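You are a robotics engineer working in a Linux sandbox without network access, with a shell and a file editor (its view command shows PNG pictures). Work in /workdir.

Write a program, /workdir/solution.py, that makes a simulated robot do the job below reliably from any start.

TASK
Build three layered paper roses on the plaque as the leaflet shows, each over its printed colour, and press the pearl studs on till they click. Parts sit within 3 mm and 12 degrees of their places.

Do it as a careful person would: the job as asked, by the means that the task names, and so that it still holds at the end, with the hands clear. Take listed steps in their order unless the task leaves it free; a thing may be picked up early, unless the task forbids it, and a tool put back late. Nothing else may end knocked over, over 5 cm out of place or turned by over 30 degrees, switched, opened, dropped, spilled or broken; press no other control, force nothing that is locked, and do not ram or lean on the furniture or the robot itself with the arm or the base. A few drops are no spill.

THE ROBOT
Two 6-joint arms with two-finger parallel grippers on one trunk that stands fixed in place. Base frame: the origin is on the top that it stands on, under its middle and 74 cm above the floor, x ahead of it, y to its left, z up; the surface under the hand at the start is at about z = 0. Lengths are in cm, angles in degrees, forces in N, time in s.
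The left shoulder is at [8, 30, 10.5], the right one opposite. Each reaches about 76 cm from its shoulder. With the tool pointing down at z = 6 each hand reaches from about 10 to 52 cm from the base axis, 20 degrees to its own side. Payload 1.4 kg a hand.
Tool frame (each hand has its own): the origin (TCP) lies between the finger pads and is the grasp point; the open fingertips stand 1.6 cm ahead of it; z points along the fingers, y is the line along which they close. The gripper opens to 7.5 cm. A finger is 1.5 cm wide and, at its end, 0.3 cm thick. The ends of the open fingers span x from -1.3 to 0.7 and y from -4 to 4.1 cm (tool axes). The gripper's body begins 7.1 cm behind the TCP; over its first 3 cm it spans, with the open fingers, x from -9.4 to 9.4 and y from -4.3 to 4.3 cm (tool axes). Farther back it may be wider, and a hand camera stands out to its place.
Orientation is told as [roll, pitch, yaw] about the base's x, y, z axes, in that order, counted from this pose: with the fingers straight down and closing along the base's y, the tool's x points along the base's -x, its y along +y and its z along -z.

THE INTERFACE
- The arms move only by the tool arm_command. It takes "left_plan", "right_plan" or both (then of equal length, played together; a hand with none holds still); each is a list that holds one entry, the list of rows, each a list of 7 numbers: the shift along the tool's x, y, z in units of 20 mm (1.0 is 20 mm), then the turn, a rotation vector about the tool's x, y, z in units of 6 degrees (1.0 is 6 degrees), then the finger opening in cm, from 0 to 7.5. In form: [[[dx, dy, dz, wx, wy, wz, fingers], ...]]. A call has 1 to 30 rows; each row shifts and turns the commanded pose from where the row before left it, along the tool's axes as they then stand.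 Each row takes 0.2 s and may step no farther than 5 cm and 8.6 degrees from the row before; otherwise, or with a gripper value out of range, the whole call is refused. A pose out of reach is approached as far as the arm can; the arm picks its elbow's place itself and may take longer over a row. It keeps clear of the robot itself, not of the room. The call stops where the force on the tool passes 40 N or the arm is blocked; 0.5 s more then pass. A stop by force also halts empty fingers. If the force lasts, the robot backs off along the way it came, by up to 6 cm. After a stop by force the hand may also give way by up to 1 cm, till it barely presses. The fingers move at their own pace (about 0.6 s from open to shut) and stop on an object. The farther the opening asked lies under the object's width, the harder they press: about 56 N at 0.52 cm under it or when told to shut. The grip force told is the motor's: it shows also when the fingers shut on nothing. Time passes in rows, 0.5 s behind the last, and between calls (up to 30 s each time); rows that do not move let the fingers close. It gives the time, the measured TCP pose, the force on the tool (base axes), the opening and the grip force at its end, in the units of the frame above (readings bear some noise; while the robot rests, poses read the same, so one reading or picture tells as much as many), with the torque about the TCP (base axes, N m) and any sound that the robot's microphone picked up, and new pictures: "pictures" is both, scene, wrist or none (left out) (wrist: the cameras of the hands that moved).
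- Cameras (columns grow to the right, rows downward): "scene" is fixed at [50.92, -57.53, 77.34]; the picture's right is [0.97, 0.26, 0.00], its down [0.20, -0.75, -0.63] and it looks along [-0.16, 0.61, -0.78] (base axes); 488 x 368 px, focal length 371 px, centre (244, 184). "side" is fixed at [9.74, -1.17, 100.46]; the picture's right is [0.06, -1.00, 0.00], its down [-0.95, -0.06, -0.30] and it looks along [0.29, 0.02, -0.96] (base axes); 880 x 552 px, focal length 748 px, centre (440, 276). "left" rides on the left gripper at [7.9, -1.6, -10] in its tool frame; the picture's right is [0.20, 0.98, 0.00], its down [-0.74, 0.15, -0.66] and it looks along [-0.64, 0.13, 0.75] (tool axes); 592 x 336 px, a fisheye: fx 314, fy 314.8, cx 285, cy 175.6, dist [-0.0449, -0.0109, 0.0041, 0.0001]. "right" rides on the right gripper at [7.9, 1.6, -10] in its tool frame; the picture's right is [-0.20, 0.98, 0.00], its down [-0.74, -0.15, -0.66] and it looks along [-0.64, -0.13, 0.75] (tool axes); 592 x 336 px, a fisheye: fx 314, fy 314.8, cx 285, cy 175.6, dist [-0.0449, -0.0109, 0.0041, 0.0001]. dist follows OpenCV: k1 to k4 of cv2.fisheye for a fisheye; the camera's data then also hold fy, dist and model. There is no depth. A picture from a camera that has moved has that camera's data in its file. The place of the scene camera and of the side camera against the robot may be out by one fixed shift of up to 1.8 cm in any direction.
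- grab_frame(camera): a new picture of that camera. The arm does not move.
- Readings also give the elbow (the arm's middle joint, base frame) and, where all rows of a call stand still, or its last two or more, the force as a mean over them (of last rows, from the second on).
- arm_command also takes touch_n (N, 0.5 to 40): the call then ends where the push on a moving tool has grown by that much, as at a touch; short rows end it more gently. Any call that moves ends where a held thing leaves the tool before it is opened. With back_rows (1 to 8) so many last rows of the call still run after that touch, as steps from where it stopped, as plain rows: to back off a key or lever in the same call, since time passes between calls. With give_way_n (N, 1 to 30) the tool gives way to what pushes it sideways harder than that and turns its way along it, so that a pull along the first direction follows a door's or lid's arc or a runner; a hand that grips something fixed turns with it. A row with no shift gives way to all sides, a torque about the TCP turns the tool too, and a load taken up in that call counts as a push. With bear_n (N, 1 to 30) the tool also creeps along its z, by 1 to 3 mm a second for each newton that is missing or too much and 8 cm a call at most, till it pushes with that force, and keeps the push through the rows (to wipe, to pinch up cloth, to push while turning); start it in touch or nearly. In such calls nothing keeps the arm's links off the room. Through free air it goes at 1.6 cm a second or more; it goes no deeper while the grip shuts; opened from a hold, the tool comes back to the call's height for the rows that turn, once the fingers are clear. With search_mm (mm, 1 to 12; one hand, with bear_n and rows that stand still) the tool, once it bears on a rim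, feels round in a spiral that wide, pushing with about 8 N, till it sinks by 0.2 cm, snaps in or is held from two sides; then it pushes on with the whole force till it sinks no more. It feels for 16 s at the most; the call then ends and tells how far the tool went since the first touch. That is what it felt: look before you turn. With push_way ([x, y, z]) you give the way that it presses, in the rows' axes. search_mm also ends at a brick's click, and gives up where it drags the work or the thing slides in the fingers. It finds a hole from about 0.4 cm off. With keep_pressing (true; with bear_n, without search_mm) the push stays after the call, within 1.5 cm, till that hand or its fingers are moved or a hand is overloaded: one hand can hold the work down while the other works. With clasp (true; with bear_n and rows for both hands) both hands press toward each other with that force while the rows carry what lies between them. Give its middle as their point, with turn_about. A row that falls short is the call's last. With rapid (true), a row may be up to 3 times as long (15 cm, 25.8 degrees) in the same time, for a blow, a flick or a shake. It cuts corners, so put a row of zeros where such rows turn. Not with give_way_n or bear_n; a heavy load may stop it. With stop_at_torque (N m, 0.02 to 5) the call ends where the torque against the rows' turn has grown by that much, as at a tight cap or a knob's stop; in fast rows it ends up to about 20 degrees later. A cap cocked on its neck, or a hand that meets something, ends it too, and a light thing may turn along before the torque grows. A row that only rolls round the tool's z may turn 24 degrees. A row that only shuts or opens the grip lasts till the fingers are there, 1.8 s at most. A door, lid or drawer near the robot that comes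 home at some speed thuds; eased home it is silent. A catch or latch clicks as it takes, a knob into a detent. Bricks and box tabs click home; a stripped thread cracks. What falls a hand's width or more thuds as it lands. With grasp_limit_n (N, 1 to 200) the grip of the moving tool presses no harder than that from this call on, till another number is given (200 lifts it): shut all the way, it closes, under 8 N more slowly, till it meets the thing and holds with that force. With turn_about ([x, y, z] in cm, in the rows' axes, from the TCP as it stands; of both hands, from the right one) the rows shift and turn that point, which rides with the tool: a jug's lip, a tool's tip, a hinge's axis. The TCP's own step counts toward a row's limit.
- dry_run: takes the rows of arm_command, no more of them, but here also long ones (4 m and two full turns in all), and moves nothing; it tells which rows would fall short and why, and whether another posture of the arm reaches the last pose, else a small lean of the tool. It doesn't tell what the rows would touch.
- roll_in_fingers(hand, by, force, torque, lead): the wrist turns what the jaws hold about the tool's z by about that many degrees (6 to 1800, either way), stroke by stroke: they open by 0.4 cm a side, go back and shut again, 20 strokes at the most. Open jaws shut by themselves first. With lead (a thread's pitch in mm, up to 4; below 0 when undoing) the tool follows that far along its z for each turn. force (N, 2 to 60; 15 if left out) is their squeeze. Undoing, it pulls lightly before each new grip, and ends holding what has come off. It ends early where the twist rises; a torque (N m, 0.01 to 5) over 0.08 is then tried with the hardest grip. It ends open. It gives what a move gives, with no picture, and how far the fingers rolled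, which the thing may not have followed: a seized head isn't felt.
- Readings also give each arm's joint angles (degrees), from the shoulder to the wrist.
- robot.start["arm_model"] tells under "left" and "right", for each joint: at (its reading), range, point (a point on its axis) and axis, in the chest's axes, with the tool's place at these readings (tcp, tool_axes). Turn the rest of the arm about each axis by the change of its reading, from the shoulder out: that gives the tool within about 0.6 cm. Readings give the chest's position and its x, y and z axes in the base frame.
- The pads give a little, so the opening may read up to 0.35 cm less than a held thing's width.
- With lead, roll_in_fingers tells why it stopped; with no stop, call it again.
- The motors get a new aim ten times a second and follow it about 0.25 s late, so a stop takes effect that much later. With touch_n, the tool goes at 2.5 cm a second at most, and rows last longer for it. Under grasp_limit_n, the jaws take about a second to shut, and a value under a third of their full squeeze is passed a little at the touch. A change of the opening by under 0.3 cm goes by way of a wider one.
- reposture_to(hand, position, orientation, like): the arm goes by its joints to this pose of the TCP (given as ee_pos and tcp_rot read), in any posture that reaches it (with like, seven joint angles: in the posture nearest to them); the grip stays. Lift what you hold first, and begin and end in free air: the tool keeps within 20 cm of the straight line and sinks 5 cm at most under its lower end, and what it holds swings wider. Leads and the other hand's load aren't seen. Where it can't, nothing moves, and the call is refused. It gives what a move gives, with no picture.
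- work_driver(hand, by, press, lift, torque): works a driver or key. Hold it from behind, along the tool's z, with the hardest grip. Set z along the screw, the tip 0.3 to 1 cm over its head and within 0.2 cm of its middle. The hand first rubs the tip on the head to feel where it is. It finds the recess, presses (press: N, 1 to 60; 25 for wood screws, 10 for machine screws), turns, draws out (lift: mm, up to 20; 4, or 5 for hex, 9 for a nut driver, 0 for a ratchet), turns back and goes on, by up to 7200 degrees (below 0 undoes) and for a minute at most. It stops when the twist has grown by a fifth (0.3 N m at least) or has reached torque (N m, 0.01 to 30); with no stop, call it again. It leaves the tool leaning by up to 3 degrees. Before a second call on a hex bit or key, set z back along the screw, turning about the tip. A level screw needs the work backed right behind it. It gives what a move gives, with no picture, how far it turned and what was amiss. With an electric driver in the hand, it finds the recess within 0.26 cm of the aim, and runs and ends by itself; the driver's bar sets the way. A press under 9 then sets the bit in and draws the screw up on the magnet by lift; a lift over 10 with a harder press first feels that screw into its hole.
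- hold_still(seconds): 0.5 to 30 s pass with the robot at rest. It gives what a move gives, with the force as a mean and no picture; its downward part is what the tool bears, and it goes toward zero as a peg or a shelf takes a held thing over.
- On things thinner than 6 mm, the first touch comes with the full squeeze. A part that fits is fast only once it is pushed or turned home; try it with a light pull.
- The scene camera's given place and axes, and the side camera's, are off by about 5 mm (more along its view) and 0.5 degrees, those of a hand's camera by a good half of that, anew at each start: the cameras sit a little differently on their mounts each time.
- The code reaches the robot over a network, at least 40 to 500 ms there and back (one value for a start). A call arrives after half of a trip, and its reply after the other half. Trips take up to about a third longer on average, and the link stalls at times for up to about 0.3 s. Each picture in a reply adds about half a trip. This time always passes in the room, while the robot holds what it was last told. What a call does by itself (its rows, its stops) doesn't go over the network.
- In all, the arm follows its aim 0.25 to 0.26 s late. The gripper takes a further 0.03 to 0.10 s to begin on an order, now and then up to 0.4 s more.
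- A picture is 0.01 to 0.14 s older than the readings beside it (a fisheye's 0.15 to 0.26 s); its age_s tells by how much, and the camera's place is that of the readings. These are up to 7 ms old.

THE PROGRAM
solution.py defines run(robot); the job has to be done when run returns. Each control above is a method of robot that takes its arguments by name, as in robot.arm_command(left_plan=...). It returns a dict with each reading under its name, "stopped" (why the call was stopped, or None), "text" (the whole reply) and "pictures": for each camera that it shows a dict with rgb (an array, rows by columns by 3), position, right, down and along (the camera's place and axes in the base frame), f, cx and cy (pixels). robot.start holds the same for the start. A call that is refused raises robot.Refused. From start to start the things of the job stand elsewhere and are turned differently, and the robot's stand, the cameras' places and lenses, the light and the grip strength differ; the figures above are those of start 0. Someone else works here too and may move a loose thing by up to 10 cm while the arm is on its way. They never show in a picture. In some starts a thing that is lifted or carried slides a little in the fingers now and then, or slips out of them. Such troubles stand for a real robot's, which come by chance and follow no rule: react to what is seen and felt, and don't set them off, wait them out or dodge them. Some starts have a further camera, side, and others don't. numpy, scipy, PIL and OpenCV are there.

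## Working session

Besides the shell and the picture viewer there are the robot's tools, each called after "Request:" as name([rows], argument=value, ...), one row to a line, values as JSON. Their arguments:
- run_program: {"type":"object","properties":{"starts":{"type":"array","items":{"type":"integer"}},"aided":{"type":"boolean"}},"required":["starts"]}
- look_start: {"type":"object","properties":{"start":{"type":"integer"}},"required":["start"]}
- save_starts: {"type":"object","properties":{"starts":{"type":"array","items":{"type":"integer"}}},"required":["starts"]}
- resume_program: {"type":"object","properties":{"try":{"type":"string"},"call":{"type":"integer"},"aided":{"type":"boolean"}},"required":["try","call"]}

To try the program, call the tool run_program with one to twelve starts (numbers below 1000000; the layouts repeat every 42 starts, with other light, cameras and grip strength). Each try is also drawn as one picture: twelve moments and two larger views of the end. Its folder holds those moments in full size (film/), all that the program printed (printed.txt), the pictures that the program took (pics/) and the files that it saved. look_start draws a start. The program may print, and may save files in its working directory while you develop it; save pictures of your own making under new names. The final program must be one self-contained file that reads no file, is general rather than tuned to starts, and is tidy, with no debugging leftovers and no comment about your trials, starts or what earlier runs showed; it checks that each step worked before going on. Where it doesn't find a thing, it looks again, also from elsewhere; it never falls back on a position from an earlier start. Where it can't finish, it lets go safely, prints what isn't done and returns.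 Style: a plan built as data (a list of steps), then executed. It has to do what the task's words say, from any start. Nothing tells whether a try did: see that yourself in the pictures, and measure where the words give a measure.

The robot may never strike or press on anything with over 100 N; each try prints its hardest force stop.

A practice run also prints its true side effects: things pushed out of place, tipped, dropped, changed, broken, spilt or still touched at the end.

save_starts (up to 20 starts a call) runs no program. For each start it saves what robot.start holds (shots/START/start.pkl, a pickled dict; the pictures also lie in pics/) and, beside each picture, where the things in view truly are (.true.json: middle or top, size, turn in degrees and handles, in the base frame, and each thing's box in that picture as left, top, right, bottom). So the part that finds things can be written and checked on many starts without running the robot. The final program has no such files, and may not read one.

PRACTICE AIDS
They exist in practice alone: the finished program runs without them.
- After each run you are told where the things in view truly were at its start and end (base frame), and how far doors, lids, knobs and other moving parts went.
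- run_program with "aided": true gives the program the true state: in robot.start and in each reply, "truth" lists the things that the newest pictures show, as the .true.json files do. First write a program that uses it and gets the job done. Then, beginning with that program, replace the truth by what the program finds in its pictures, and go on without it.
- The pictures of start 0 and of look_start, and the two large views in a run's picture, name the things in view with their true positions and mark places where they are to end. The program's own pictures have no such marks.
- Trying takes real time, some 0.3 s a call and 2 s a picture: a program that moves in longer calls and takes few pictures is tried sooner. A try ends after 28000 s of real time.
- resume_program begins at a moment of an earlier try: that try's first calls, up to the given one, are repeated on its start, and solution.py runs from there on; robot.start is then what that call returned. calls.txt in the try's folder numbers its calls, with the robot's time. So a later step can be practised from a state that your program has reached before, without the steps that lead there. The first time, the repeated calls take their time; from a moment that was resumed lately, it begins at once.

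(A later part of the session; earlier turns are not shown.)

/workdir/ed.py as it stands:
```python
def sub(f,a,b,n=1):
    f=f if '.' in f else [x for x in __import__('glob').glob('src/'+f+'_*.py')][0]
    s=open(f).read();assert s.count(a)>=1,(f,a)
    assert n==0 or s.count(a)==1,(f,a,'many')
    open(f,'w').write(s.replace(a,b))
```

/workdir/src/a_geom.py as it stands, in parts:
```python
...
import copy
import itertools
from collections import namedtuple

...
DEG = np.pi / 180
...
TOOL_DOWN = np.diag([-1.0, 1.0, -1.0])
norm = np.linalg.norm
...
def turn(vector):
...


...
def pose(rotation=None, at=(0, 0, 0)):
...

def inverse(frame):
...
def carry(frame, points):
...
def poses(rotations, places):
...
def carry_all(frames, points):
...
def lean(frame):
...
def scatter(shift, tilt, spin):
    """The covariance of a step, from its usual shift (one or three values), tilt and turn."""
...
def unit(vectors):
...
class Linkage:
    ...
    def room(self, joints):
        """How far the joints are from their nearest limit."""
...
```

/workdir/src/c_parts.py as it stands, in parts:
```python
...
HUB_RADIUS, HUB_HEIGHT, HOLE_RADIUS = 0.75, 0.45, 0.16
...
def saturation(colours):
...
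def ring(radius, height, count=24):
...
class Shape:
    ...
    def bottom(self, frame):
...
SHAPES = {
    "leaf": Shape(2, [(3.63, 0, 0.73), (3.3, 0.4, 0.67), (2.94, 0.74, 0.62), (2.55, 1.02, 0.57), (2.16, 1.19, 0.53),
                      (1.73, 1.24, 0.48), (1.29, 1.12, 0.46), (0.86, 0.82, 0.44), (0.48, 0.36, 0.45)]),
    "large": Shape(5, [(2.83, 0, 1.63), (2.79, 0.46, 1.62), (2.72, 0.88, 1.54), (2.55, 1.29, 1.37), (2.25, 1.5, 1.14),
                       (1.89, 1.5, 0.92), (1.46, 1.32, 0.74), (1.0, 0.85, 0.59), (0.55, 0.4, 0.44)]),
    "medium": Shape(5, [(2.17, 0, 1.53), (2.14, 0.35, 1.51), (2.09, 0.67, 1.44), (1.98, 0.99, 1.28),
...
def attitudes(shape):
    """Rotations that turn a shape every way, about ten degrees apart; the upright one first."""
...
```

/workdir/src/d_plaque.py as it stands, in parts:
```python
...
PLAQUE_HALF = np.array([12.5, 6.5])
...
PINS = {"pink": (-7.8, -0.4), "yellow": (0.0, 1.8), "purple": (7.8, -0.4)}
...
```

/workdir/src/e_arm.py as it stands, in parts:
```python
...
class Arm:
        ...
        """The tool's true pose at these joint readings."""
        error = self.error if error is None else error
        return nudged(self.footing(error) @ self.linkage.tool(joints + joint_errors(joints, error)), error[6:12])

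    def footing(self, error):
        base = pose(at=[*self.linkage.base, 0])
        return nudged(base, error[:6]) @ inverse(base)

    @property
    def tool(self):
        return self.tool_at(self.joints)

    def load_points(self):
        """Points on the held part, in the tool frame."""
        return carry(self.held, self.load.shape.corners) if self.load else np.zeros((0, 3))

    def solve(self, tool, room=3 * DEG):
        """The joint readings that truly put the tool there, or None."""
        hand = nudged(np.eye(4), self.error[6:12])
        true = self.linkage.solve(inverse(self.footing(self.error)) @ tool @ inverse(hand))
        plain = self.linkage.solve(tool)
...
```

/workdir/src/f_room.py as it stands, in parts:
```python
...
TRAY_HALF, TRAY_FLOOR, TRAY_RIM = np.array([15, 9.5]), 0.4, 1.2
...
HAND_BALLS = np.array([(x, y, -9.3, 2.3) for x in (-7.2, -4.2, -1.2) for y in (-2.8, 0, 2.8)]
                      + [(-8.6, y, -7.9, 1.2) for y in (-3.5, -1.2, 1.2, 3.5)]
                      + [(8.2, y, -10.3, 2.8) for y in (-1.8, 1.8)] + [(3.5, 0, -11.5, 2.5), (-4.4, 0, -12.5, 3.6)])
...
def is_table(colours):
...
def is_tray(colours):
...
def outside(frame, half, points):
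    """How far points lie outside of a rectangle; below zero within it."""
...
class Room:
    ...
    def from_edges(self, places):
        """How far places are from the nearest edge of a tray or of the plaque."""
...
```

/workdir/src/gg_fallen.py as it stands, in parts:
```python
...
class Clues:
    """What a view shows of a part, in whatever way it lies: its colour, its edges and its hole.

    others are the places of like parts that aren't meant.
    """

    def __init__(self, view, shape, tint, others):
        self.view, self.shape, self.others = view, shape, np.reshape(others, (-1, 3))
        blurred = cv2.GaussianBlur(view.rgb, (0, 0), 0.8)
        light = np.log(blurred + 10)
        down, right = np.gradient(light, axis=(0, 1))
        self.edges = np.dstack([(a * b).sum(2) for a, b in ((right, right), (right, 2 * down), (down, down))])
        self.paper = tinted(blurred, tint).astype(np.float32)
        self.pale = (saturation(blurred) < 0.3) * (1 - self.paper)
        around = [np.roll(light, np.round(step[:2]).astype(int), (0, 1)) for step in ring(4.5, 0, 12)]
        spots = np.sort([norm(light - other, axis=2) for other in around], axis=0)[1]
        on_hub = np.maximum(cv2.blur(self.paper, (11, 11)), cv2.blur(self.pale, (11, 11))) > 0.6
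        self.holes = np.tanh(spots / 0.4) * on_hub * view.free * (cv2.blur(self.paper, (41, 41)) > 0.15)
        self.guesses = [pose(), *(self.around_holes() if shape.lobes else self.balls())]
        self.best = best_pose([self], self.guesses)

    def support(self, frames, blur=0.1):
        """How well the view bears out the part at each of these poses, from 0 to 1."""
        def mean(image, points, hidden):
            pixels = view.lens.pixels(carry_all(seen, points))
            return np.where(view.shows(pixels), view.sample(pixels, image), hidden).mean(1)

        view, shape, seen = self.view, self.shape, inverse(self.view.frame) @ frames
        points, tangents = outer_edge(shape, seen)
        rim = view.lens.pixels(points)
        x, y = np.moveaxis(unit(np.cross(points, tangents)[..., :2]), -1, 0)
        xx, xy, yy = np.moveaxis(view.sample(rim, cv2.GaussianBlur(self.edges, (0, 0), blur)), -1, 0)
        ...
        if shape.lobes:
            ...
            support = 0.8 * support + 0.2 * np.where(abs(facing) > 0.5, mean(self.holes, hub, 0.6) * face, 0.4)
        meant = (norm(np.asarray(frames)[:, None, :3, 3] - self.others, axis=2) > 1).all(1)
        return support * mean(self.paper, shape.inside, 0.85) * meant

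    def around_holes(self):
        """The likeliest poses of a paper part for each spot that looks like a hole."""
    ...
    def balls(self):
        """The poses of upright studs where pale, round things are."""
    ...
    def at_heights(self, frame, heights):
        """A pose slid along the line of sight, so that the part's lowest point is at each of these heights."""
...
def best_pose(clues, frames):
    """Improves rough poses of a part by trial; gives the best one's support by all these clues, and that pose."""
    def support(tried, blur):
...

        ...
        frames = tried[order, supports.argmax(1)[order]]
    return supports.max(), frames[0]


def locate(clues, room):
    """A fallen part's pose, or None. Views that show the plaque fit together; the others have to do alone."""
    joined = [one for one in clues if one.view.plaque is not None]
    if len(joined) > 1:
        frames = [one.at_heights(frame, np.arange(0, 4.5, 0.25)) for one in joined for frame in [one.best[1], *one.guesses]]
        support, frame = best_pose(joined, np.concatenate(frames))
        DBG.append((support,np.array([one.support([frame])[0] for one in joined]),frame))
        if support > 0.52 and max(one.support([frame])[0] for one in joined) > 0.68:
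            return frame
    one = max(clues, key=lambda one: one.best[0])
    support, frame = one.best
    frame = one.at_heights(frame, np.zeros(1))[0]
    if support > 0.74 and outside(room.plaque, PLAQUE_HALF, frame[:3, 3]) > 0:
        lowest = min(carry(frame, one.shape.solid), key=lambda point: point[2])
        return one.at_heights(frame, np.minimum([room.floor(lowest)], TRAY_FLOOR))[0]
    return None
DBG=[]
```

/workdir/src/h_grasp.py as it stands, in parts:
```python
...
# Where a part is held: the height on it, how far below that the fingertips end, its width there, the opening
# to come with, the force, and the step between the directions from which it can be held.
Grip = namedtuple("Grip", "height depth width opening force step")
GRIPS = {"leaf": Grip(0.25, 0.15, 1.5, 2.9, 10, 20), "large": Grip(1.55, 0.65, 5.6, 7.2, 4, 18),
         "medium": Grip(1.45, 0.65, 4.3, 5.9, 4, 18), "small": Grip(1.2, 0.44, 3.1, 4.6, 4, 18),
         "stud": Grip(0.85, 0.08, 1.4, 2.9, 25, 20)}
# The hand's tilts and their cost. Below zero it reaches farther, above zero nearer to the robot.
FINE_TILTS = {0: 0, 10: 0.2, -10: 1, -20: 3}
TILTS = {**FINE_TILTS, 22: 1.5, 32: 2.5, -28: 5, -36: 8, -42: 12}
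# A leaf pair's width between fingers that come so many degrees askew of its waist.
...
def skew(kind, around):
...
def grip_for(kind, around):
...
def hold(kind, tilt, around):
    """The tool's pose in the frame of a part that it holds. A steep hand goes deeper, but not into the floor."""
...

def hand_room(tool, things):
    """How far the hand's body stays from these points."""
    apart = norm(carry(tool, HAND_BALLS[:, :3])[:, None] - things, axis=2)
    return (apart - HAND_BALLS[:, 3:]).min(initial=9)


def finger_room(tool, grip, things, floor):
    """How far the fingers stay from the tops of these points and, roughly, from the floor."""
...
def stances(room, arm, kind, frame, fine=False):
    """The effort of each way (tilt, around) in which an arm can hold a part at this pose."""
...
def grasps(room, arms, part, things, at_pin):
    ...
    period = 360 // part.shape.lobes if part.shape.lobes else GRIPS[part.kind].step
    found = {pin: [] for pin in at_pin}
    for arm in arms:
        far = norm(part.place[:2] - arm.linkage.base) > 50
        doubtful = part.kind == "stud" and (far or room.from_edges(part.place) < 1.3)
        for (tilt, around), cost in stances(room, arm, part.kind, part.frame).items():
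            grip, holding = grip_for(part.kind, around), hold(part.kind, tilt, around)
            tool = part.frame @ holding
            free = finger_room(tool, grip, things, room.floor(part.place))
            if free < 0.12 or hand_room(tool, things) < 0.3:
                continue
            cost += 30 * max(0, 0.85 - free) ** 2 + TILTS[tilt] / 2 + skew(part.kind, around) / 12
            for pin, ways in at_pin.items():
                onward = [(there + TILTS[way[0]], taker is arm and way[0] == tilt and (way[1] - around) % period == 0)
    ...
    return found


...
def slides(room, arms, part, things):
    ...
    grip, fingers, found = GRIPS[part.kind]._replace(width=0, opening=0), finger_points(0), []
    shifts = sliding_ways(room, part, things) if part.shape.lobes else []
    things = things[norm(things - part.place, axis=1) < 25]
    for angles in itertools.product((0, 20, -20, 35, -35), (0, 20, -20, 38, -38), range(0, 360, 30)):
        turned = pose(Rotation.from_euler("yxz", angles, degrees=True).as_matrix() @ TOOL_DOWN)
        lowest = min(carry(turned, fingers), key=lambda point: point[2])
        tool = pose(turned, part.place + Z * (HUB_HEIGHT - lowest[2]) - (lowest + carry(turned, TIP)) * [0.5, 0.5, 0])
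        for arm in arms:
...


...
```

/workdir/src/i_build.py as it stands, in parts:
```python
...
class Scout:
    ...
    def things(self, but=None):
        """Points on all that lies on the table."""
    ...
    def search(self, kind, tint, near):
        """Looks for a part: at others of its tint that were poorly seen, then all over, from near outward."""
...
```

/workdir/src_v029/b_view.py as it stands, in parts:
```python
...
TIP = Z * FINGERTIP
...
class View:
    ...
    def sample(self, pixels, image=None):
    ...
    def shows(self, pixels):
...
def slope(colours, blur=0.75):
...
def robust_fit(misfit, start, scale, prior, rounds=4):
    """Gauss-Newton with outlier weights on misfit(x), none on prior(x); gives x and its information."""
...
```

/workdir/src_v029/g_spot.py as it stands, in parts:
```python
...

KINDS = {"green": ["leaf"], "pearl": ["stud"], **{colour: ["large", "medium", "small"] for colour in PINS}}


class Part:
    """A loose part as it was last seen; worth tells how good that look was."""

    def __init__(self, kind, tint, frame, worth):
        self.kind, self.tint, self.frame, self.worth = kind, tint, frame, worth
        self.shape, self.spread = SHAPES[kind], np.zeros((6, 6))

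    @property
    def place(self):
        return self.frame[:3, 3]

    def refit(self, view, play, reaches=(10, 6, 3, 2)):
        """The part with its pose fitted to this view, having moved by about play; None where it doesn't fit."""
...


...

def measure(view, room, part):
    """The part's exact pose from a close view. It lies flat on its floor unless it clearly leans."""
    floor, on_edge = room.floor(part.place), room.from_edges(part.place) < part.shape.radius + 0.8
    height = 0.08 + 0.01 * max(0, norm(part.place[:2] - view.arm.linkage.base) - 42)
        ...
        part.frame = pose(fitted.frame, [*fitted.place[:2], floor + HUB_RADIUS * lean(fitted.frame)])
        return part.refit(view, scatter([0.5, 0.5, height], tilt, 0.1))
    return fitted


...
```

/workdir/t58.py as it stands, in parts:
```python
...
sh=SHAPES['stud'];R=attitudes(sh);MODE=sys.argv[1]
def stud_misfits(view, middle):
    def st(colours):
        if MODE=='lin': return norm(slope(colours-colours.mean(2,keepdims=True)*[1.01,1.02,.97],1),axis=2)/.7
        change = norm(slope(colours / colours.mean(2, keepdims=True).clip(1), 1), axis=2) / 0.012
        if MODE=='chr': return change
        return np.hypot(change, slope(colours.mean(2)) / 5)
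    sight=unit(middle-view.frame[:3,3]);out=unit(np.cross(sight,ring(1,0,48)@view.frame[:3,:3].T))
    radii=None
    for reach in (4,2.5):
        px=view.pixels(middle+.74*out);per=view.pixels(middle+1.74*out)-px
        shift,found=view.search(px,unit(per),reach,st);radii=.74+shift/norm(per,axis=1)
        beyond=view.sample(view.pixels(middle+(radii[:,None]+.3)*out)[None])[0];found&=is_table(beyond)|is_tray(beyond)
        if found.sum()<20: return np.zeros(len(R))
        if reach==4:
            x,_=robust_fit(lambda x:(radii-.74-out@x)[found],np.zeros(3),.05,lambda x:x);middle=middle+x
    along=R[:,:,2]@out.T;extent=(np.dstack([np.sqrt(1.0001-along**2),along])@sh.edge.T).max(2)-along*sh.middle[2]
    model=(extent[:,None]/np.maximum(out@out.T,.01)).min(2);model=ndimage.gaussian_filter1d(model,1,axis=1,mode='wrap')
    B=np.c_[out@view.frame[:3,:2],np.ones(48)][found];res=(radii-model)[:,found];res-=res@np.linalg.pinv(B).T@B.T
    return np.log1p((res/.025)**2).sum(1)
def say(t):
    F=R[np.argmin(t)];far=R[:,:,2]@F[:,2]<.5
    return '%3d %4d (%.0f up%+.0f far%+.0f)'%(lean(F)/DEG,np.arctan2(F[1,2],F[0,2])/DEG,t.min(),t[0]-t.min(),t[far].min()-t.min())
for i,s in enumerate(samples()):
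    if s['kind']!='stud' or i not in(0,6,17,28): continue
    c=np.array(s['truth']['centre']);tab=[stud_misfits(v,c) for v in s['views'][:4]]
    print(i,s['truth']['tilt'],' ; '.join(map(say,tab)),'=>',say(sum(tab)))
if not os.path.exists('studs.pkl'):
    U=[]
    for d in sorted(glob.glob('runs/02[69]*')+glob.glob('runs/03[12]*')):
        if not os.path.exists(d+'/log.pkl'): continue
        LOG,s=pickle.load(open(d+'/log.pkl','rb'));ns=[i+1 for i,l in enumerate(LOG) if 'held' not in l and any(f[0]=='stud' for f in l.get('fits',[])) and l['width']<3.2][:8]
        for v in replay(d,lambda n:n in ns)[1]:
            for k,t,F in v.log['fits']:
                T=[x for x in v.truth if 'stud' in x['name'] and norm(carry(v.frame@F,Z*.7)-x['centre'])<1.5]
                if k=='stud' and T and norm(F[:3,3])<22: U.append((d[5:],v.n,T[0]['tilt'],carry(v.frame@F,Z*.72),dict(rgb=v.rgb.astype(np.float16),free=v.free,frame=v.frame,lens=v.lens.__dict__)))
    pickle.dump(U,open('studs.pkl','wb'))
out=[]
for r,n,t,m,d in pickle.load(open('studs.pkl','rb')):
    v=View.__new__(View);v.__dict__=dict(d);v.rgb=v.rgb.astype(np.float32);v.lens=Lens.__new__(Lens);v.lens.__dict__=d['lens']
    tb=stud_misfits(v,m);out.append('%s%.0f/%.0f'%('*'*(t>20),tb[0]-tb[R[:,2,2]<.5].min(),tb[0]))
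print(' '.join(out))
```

```bash
cd /workdir && cp -r src src_v032 && python - <<'E'
from ed import sub
# ---- spotting
sub('g','''    """A loose part as it was last seen; worth tells how good that look was."""

    def __init__(self, kind, tint, frame, worth):
        self.kind, self.tint, self.frame, self.worth = kind, tint, frame, worth
''','''    """A loose part as it was last seen; worth tells how good that look was.

    A fallen one doesn't stand free and upright. If it was seen with the plaque, by_plaque is its pose against that.
    """

    def __init__(self, kind, tint, frame, worth, fallen=False, by_plaque=None):
        self.kind, self.tint, self.frame, self.worth = kind, tint, frame, worth
        self.fallen, self.by_plaque = fallen, by_plaque
''')
sub('g','''    def refit(self''','''    @property
    def middle(self):
        return carry(self.frame, self.shape.middle)

    def refit(self''')
sub('g','''def measure(view, room, part):
    """The part's exact pose from a close view. It lies flat on its floor unless it clearly leans."""
''','''def stud_misfits(view, middle):
    """How badly a stud in each of its attitudes fits the outline and the hole that are seen around this middle."""
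    def stud_to_ground(colours):
        change = norm(slope(colours / colours.mean(2, keepdims=True).clip(1), 1), axis=2) / 0.012
        return np.hypot(change, slope(colours.mean(2)) / 5)

    shape, sight = SHAPES["stud"], unit(middle - view.frame[:3, 3])
    outward = unit(np.cross(sight, ring(1, 0, 48) @ view.frame[:3, :3].T))
    sideways = np.c_[outward @ view.frame[:3, :2], np.ones(48)]
    for reach in (4, 2.5):
        pixels = view.pixels(middle + 0.74 * outward)
        scale = view.pixels(middle + 1.74 * outward) - pixels
        shift, found = view.search(pixels, unit(scale), reach, stud_to_ground)
        radii = 0.74 + shift / norm(scale, axis=1)
        beyond = view.sample(view.pixels(middle + (radii[:, None] + 0.3) * outward))
        found &= is_table(beyond) | is_tray(beyond)
        step, _ = robust_fit(lambda x: (radii - 0.74 - sideways @ x)[found], np.zeros(3), 0.05, lambda x: 5 * x)
        middle = middle + view.frame[:3, :2] @ step[:2]
    axes = STUD_ATTITUDES[:, :, 2]
    along = axes @ outward.T
    extent = (np.dstack([np.sqrt(1.001 - along ** 2), along]) @ (shape.edge - shape.middle[1:]).T).max(2)
    outline = (extent[:, None] / np.maximum(outward @ outward.T, 0.01)).min(2)
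    misses = (radii - ndimage.gaussian_filter1d(outline, 1, mode="wrap"))[:, found]
    misses -= misses @ sideways[found] @ np.linalg.pinv(sideways[found])
    feet = carry_all(poses(STUD_ATTITUDES, middle - axes * shape.middle[2]), np.r_[[Z * 0], ring(0.38, 0, 8)])
    grey = view.sample(view.pixels(feet)).mean(2) + 1
    hole = np.clip(1 - grey[:, 0] / grey[:, 1:].min(1), 0, 0.4)
    return np.log1p((misses / 0.025) ** 2).sum(1) + (axes @ sight > 0.6) * (15 - 140 * hole)


def stands_upright(view, part):
    """Whether a part shows its top: a stud by its outline, a paper part by its hub, which is white below."""
    if part.kind == "stud":
        misfits = stud_misfits(view, part.middle)
        return misfits[0] < misfits[STUD_ATTITUDES[:, 2, 2] < 0.4].min() + 12
    hub = view.pixels(carry(part.frame, ring(0.33, HUB_HEIGHT)))[None]
    return (view.shows(hub) & (saturation(view.sample(hub)) < 0.18)).mean() < 0.4


def measure(view, room, part):
    """The part's exact pose from a close view; None unless it stands upright on its floor or leans a little."""
''')
sub('g','''        return part.refit(view, scatter([0.5, 0.5, height], tilt, 0.1))
    return fitted
''','''        fitted = part.refit(view, scatter([0.5, 0.5, height], tilt, 0.1))
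    return fitted if fitted and stands_upright(view, fitted) else None
''')
sub('g','''for colour in PINS}}
''','''for colour in PINS}}
STUD_ATTITUDES = attitudes(SHAPES["stud"])
''')
# ---- fallen
f='src/gg_fallen.py'
sub(f,'''    """What a view shows of a part, in whatever way it lies: its colour, its edges and its hole.

    others are the places of like parts that aren't meant.
    """

    def __init__(self, view, shape, tint, others):
        self.view, self.shape, self.others = view, shape, np.reshape(others, (-1, 3))
''','''    """What a view shows of a part, in whatever way it lies: its colour, its edges and its hole.

    may_lie tells for some places whether the part may be there.
    """

    def __init__(self, view, shape, tint, may_lie=lambda places: True):
        self.view, self.shape, self.may_lie = view, shape, may_lie
''')
sub(f,'''        self.guesses = [pose(), *(self.around_holes() if shape.lobes else self.balls())]
        self.best = best_pose([self], self.guesses)
''','''
    @functools.cached_property
    def guesses(self):
        """Poses that the part may have, the likeliest first."""
        rough = [pose(), *(self.around_holes() if self.shape.lobes else self.balls())]
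        return np.array([best_pose([self], rough), *rough])

    def certainty(self):
        return self.support(self.guesses[:1])[0]
''')
sub(f,'''        meant = (norm(np.asarray(frames)[:, None, :3, 3] - self.others, axis=2) > 1).all(1)
        return support * mean(self.paper, shape.inside, 0.85) * meant
''','''        return support * mean(self.paper, shape.inside, 0.85) * self.may_lie(frames[:, :3, 3])
''')
sub(f,'''gives the best one's support by all these clues, and that pose."""''','''gives the one that all these clues support best."""''')
sub(f,'return supports.max(), frames[0]','return frames[0]')
s=open(f).read()
s=s[:s.index('def locate')]+'''def locate(clues, room):
    """A part's pose, and that against the plaque; or None. Only views that show the plaque fit together."""
    joined, heights = [one for one in clues if one.view.plaque is not None], np.arange(0, 4.5, 0.25)
    if len(joined) > 1:
        frames = [one.at_heights(frame, heights) for one in joined for frame in one.guesses]
        frame = best_pose(joined, np.concatenate(frames))
        supports = [one.support(frame[None])[0] for one in joined]
        if np.mean(supports) > 0.52 and max(supports) > max(0.68, max(map(Clues.certainty, clues)) - 0.18):
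            return frame, inverse(room.plaque) @ frame
    best = max(clues, key=Clues.certainty)
    frame = best.at_heights(best.guesses[0], np.zeros(1))[0]
    if best.certainty() < 0.74 or outside(room.plaque, PLAQUE_HALF, frame[:3, 3]) < 0:
        return None
    lowest = min(carry(frame, best.shape.solid), key=lambda point: point[2])
    return best.at_heights(frame, np.minimum([room.floor(lowest)], TRAY_FLOOR))[0], None


def match_place(clues, frame, play):
    """Shifts a pose sideways by up to play to where the clues support it best; gives that support and pose."""
    steps = np.arange(-play, play + 0.01, 0.05)
    frames = poses([np.eye(3)], list(itertools.product(steps, steps, [0]))) @ frame
    supports = clues.support(frames, 0.5)
    return supports.max(), frames[supports.argmax()]


def stud_attitude(clues, stud):
    """How a stud on open ground is turned about its middle, as a step from its upright pose."""
    places = [match_place(one, stud.frame, 1.2) for one in clues]
    misfits = sum(stud_misfits(one.view, carry(frame, stud.shape.middle)) * (support > 0.6)
                  for one, (support, frame) in zip(clues, places))
    upward = STUD_ATTITUDES[:, 2, 2]
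    turned = STUD_ATTITUDES[np.argmin(misfits + (upward < 1) * np.where(upward > 0.3, 1000, 7 * len(clues)))]
    return pose(turned, stud.shape.middle - turned @ stud.shape.middle)
'''
open(f,'w').write(s)
sub('a','import itertools\n','import functools\nimport itertools\n')
# ---- grasps
sub('h','''         "stud": Grip(0.85, 0.08, 1.4, 2.9, 25, 20)}''','''         "stud": Grip(0.85, 0.08, 1.4, 2.9, 25, 20), "ball": Grip(0.7, 0.25, 1.5, 3, 10, 20),
         "hub": Grip(0.33, 0.15, 1.5, 3.1, 10, 20)}''')
sub('h','''# to come with, the force, and the step between the directions from which it can be held.
''','''# to come with, the force, and the step between the directions from which it can be held.
# A fallen stud is held like a ball, and an overturned paper part by its hub.
''')
sub('h','32: 2.5, -28','32: 2.5, 40: 10, -28')
sub('h','''def hand_room(tool, things):
    """How far the hand's body stays from these points."""
    apart = norm(carry(tool, HAND_BALLS[:, :3])[:, None] - things, axis=2)
    return (apart - HAND_BALLS[:, 3:]).min(initial=9)
''','''def handle(part):
    """The name of the grip that takes a part as it lies, and the pose of the piece that is gripped."""
    if part.fallen and part.kind == "stud":
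        return "ball", pose(turn(Z * np.arctan2(part.frame[1, 2], part.frame[0, 2])), part.middle - part.shape.middle)
    if lean(part.frame) > 100 * DEG:
        return "hub", part.frame @ pose(turn(Y * np.pi), Z * (HUB_HEIGHT + 0.08))
    return part.kind, part.frame


def righting_tilt(held):
    """The hand's tilt that brings a held part nearest to upright."""
    return np.arctan2(held[0, 2], -held[2, 2])


def left_leaning(held):
    """How far a held part still leans when the hand tilts as much as it can to set it down."""
    return lean(pose(turn(Y * np.clip(righting_tilt(held), -46 * DEG, 46 * DEG)) @ TOOL_DOWN) @ held)


def hand_room(tool, things):
    """How far the hand's body stays from these points and from the table."""
    middles = carry(tool, HAND_BALLS[:, :3])
    return (np.c_[norm(middles[:, None] - things, axis=2), middles[:, 2]] - HAND_BALLS[:, 3:]).min()
''')
sub('h','''    found = {pin: [] for pin in at_pin}
    for arm in arms:
        far = norm(part.place[:2] - arm.linkage.base) > 50
        doubtful = part.kind == "stud" and (far or room.from_edges(part.place) < 1.3)
        for (tilt, around), cost in stances(room, arm, part.kind, part.frame).items():
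            grip, holding = grip_for(part.kind, around), hold(part.kind, tilt, around)
            tool = part.frame @ holding
            free = finger_room(tool, grip, things, room.floor(part.place))
            if free < 0.12 or hand_room(tool, things) < 0.3:
                continue
            cost += 30 * max(0, 0.85 - free) ** 2 + TILTS[tilt] / 2 + skew(part.kind, around) / 12
''','''    found, (name, frame) = {pin: [] for pin in at_pin}, handle(part)
    floor = part.shape.bottom(part.frame) if part.fallen else room.floor(part.place)
    for arm in arms:
        far = norm(part.place[:2] - arm.linkage.base) > 50
        doubtful = part.fallen or part.kind == "stud" and (far or room.from_edges(part.place) < 1.3)
        for (tilt, around), cost in stances(room, arm, name, frame).items():
            grip, tool = grip_for(name, around), frame @ hold(name, tilt, around)
            holding, free = inverse(part.frame) @ tool, finger_room(tool, grip, things, floor)
            if free < 0.12 or hand_room(tool, things) < 0.3:
                continue
            cost += 30 * max(0, 0.85 - free) ** 2 + TILTS[tilt] / 2 + skew(name, around) / 12
            cost += 0.6 * max(0, left_leaning(inverse(holding)) / DEG - 12)
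''')
sub('h','if part.shape.lobes else []\n    things','if part.shape.lobes and lean(part.frame) < 50 * DEG else []\n    things')
sub('h','part.place + Z * (HUB_HEIGHT - lowest[2]) - (lowest + carry(turned, TIP)) * [0.5, 0.5, 0])','hub - Z * lowest[2] - (lowest + carry(turned, TIP)) * [0.5, 0.5, 0])')
sub('h','''    things = things[norm(things - part.place, axis=1) < 25]
''','''    things, hub = things[norm(things - part.place, axis=1) < 25], carry(part.frame, Z * HUB_HEIGHT)
''')
E
grep -n "def seat" -A12 src/d_plaque.py; sed -n 1,22p src/d_plaque.py
```

```text
21:def seat(kind, colour):
22-    """A part's final pose on the plaque."""
23-    degrees = LEAF_TURNS[colour] if kind == "leaf" else PETAL_TURNS[kind]
24-    return pose(turn(Z * degrees * DEG), [*PINS[colour], HUB_HEIGHT * list(SHAPES).index(kind)])
25-
26-
27-def on_tip(kind, colour):
28-    """That pose, lifted to the tip of the pin."""
29-    return pose(seat(kind, colour), [*PINS[colour], PIN_HEIGHT])
30-
31-
32-def tint_of(kind, colour):
33-    return {"leaf": "green", "stud": "pearl"}.get(kind, colour)


# ---------------------------------------------------------------- the plaque

# The plaque's frame lies in the middle of its top face, x along it and the writing toward -y.
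PLAQUE_HALF = np.array([12.5, 6.5])
PLAQUE_TOP = 1.6
BORDER_HALF = np.array([11.27, 5.28])
PINS = {"pink": (-7.8, -0.4), "yellow": (0.0, 1.8), "purple": (7.8, -0.4)}
PIN_HEIGHT = 2.45
PRINTED_ROSE = np.array([2.08, 2.04, 1.91, 1.89, 2.04, 2.07, 2.00, 1.95, 1.90, 1.99, 2.09, 2.04,
                         1.96, 1.92, 2.01, 2.11, 2.04, 2.00, 1.97, 2.00, 2.04, 2.10, 2.02, 1.87,
                         2.01, 2.07, 2.03, 2.00, 1.97, 1.97, 2.00, 2.08, 2.06, 1.91, 1.94, 1.99])
PRINT = Shape(0, [(PRINTED_ROSE.max(), 0), (0.2, PIN_HEIGHT)])

# From the leaflet: how each layer is turned on the plaque, in degrees.
LEAF_TURNS = {"pink": 55, "yellow": 10, "purple": -55}
PETAL_TURNS = {"large": 36, "medium": 0, "small": 36, "stud": 0}


def seat(kind, colour):
    """A part's final pose on the plaque."""
```

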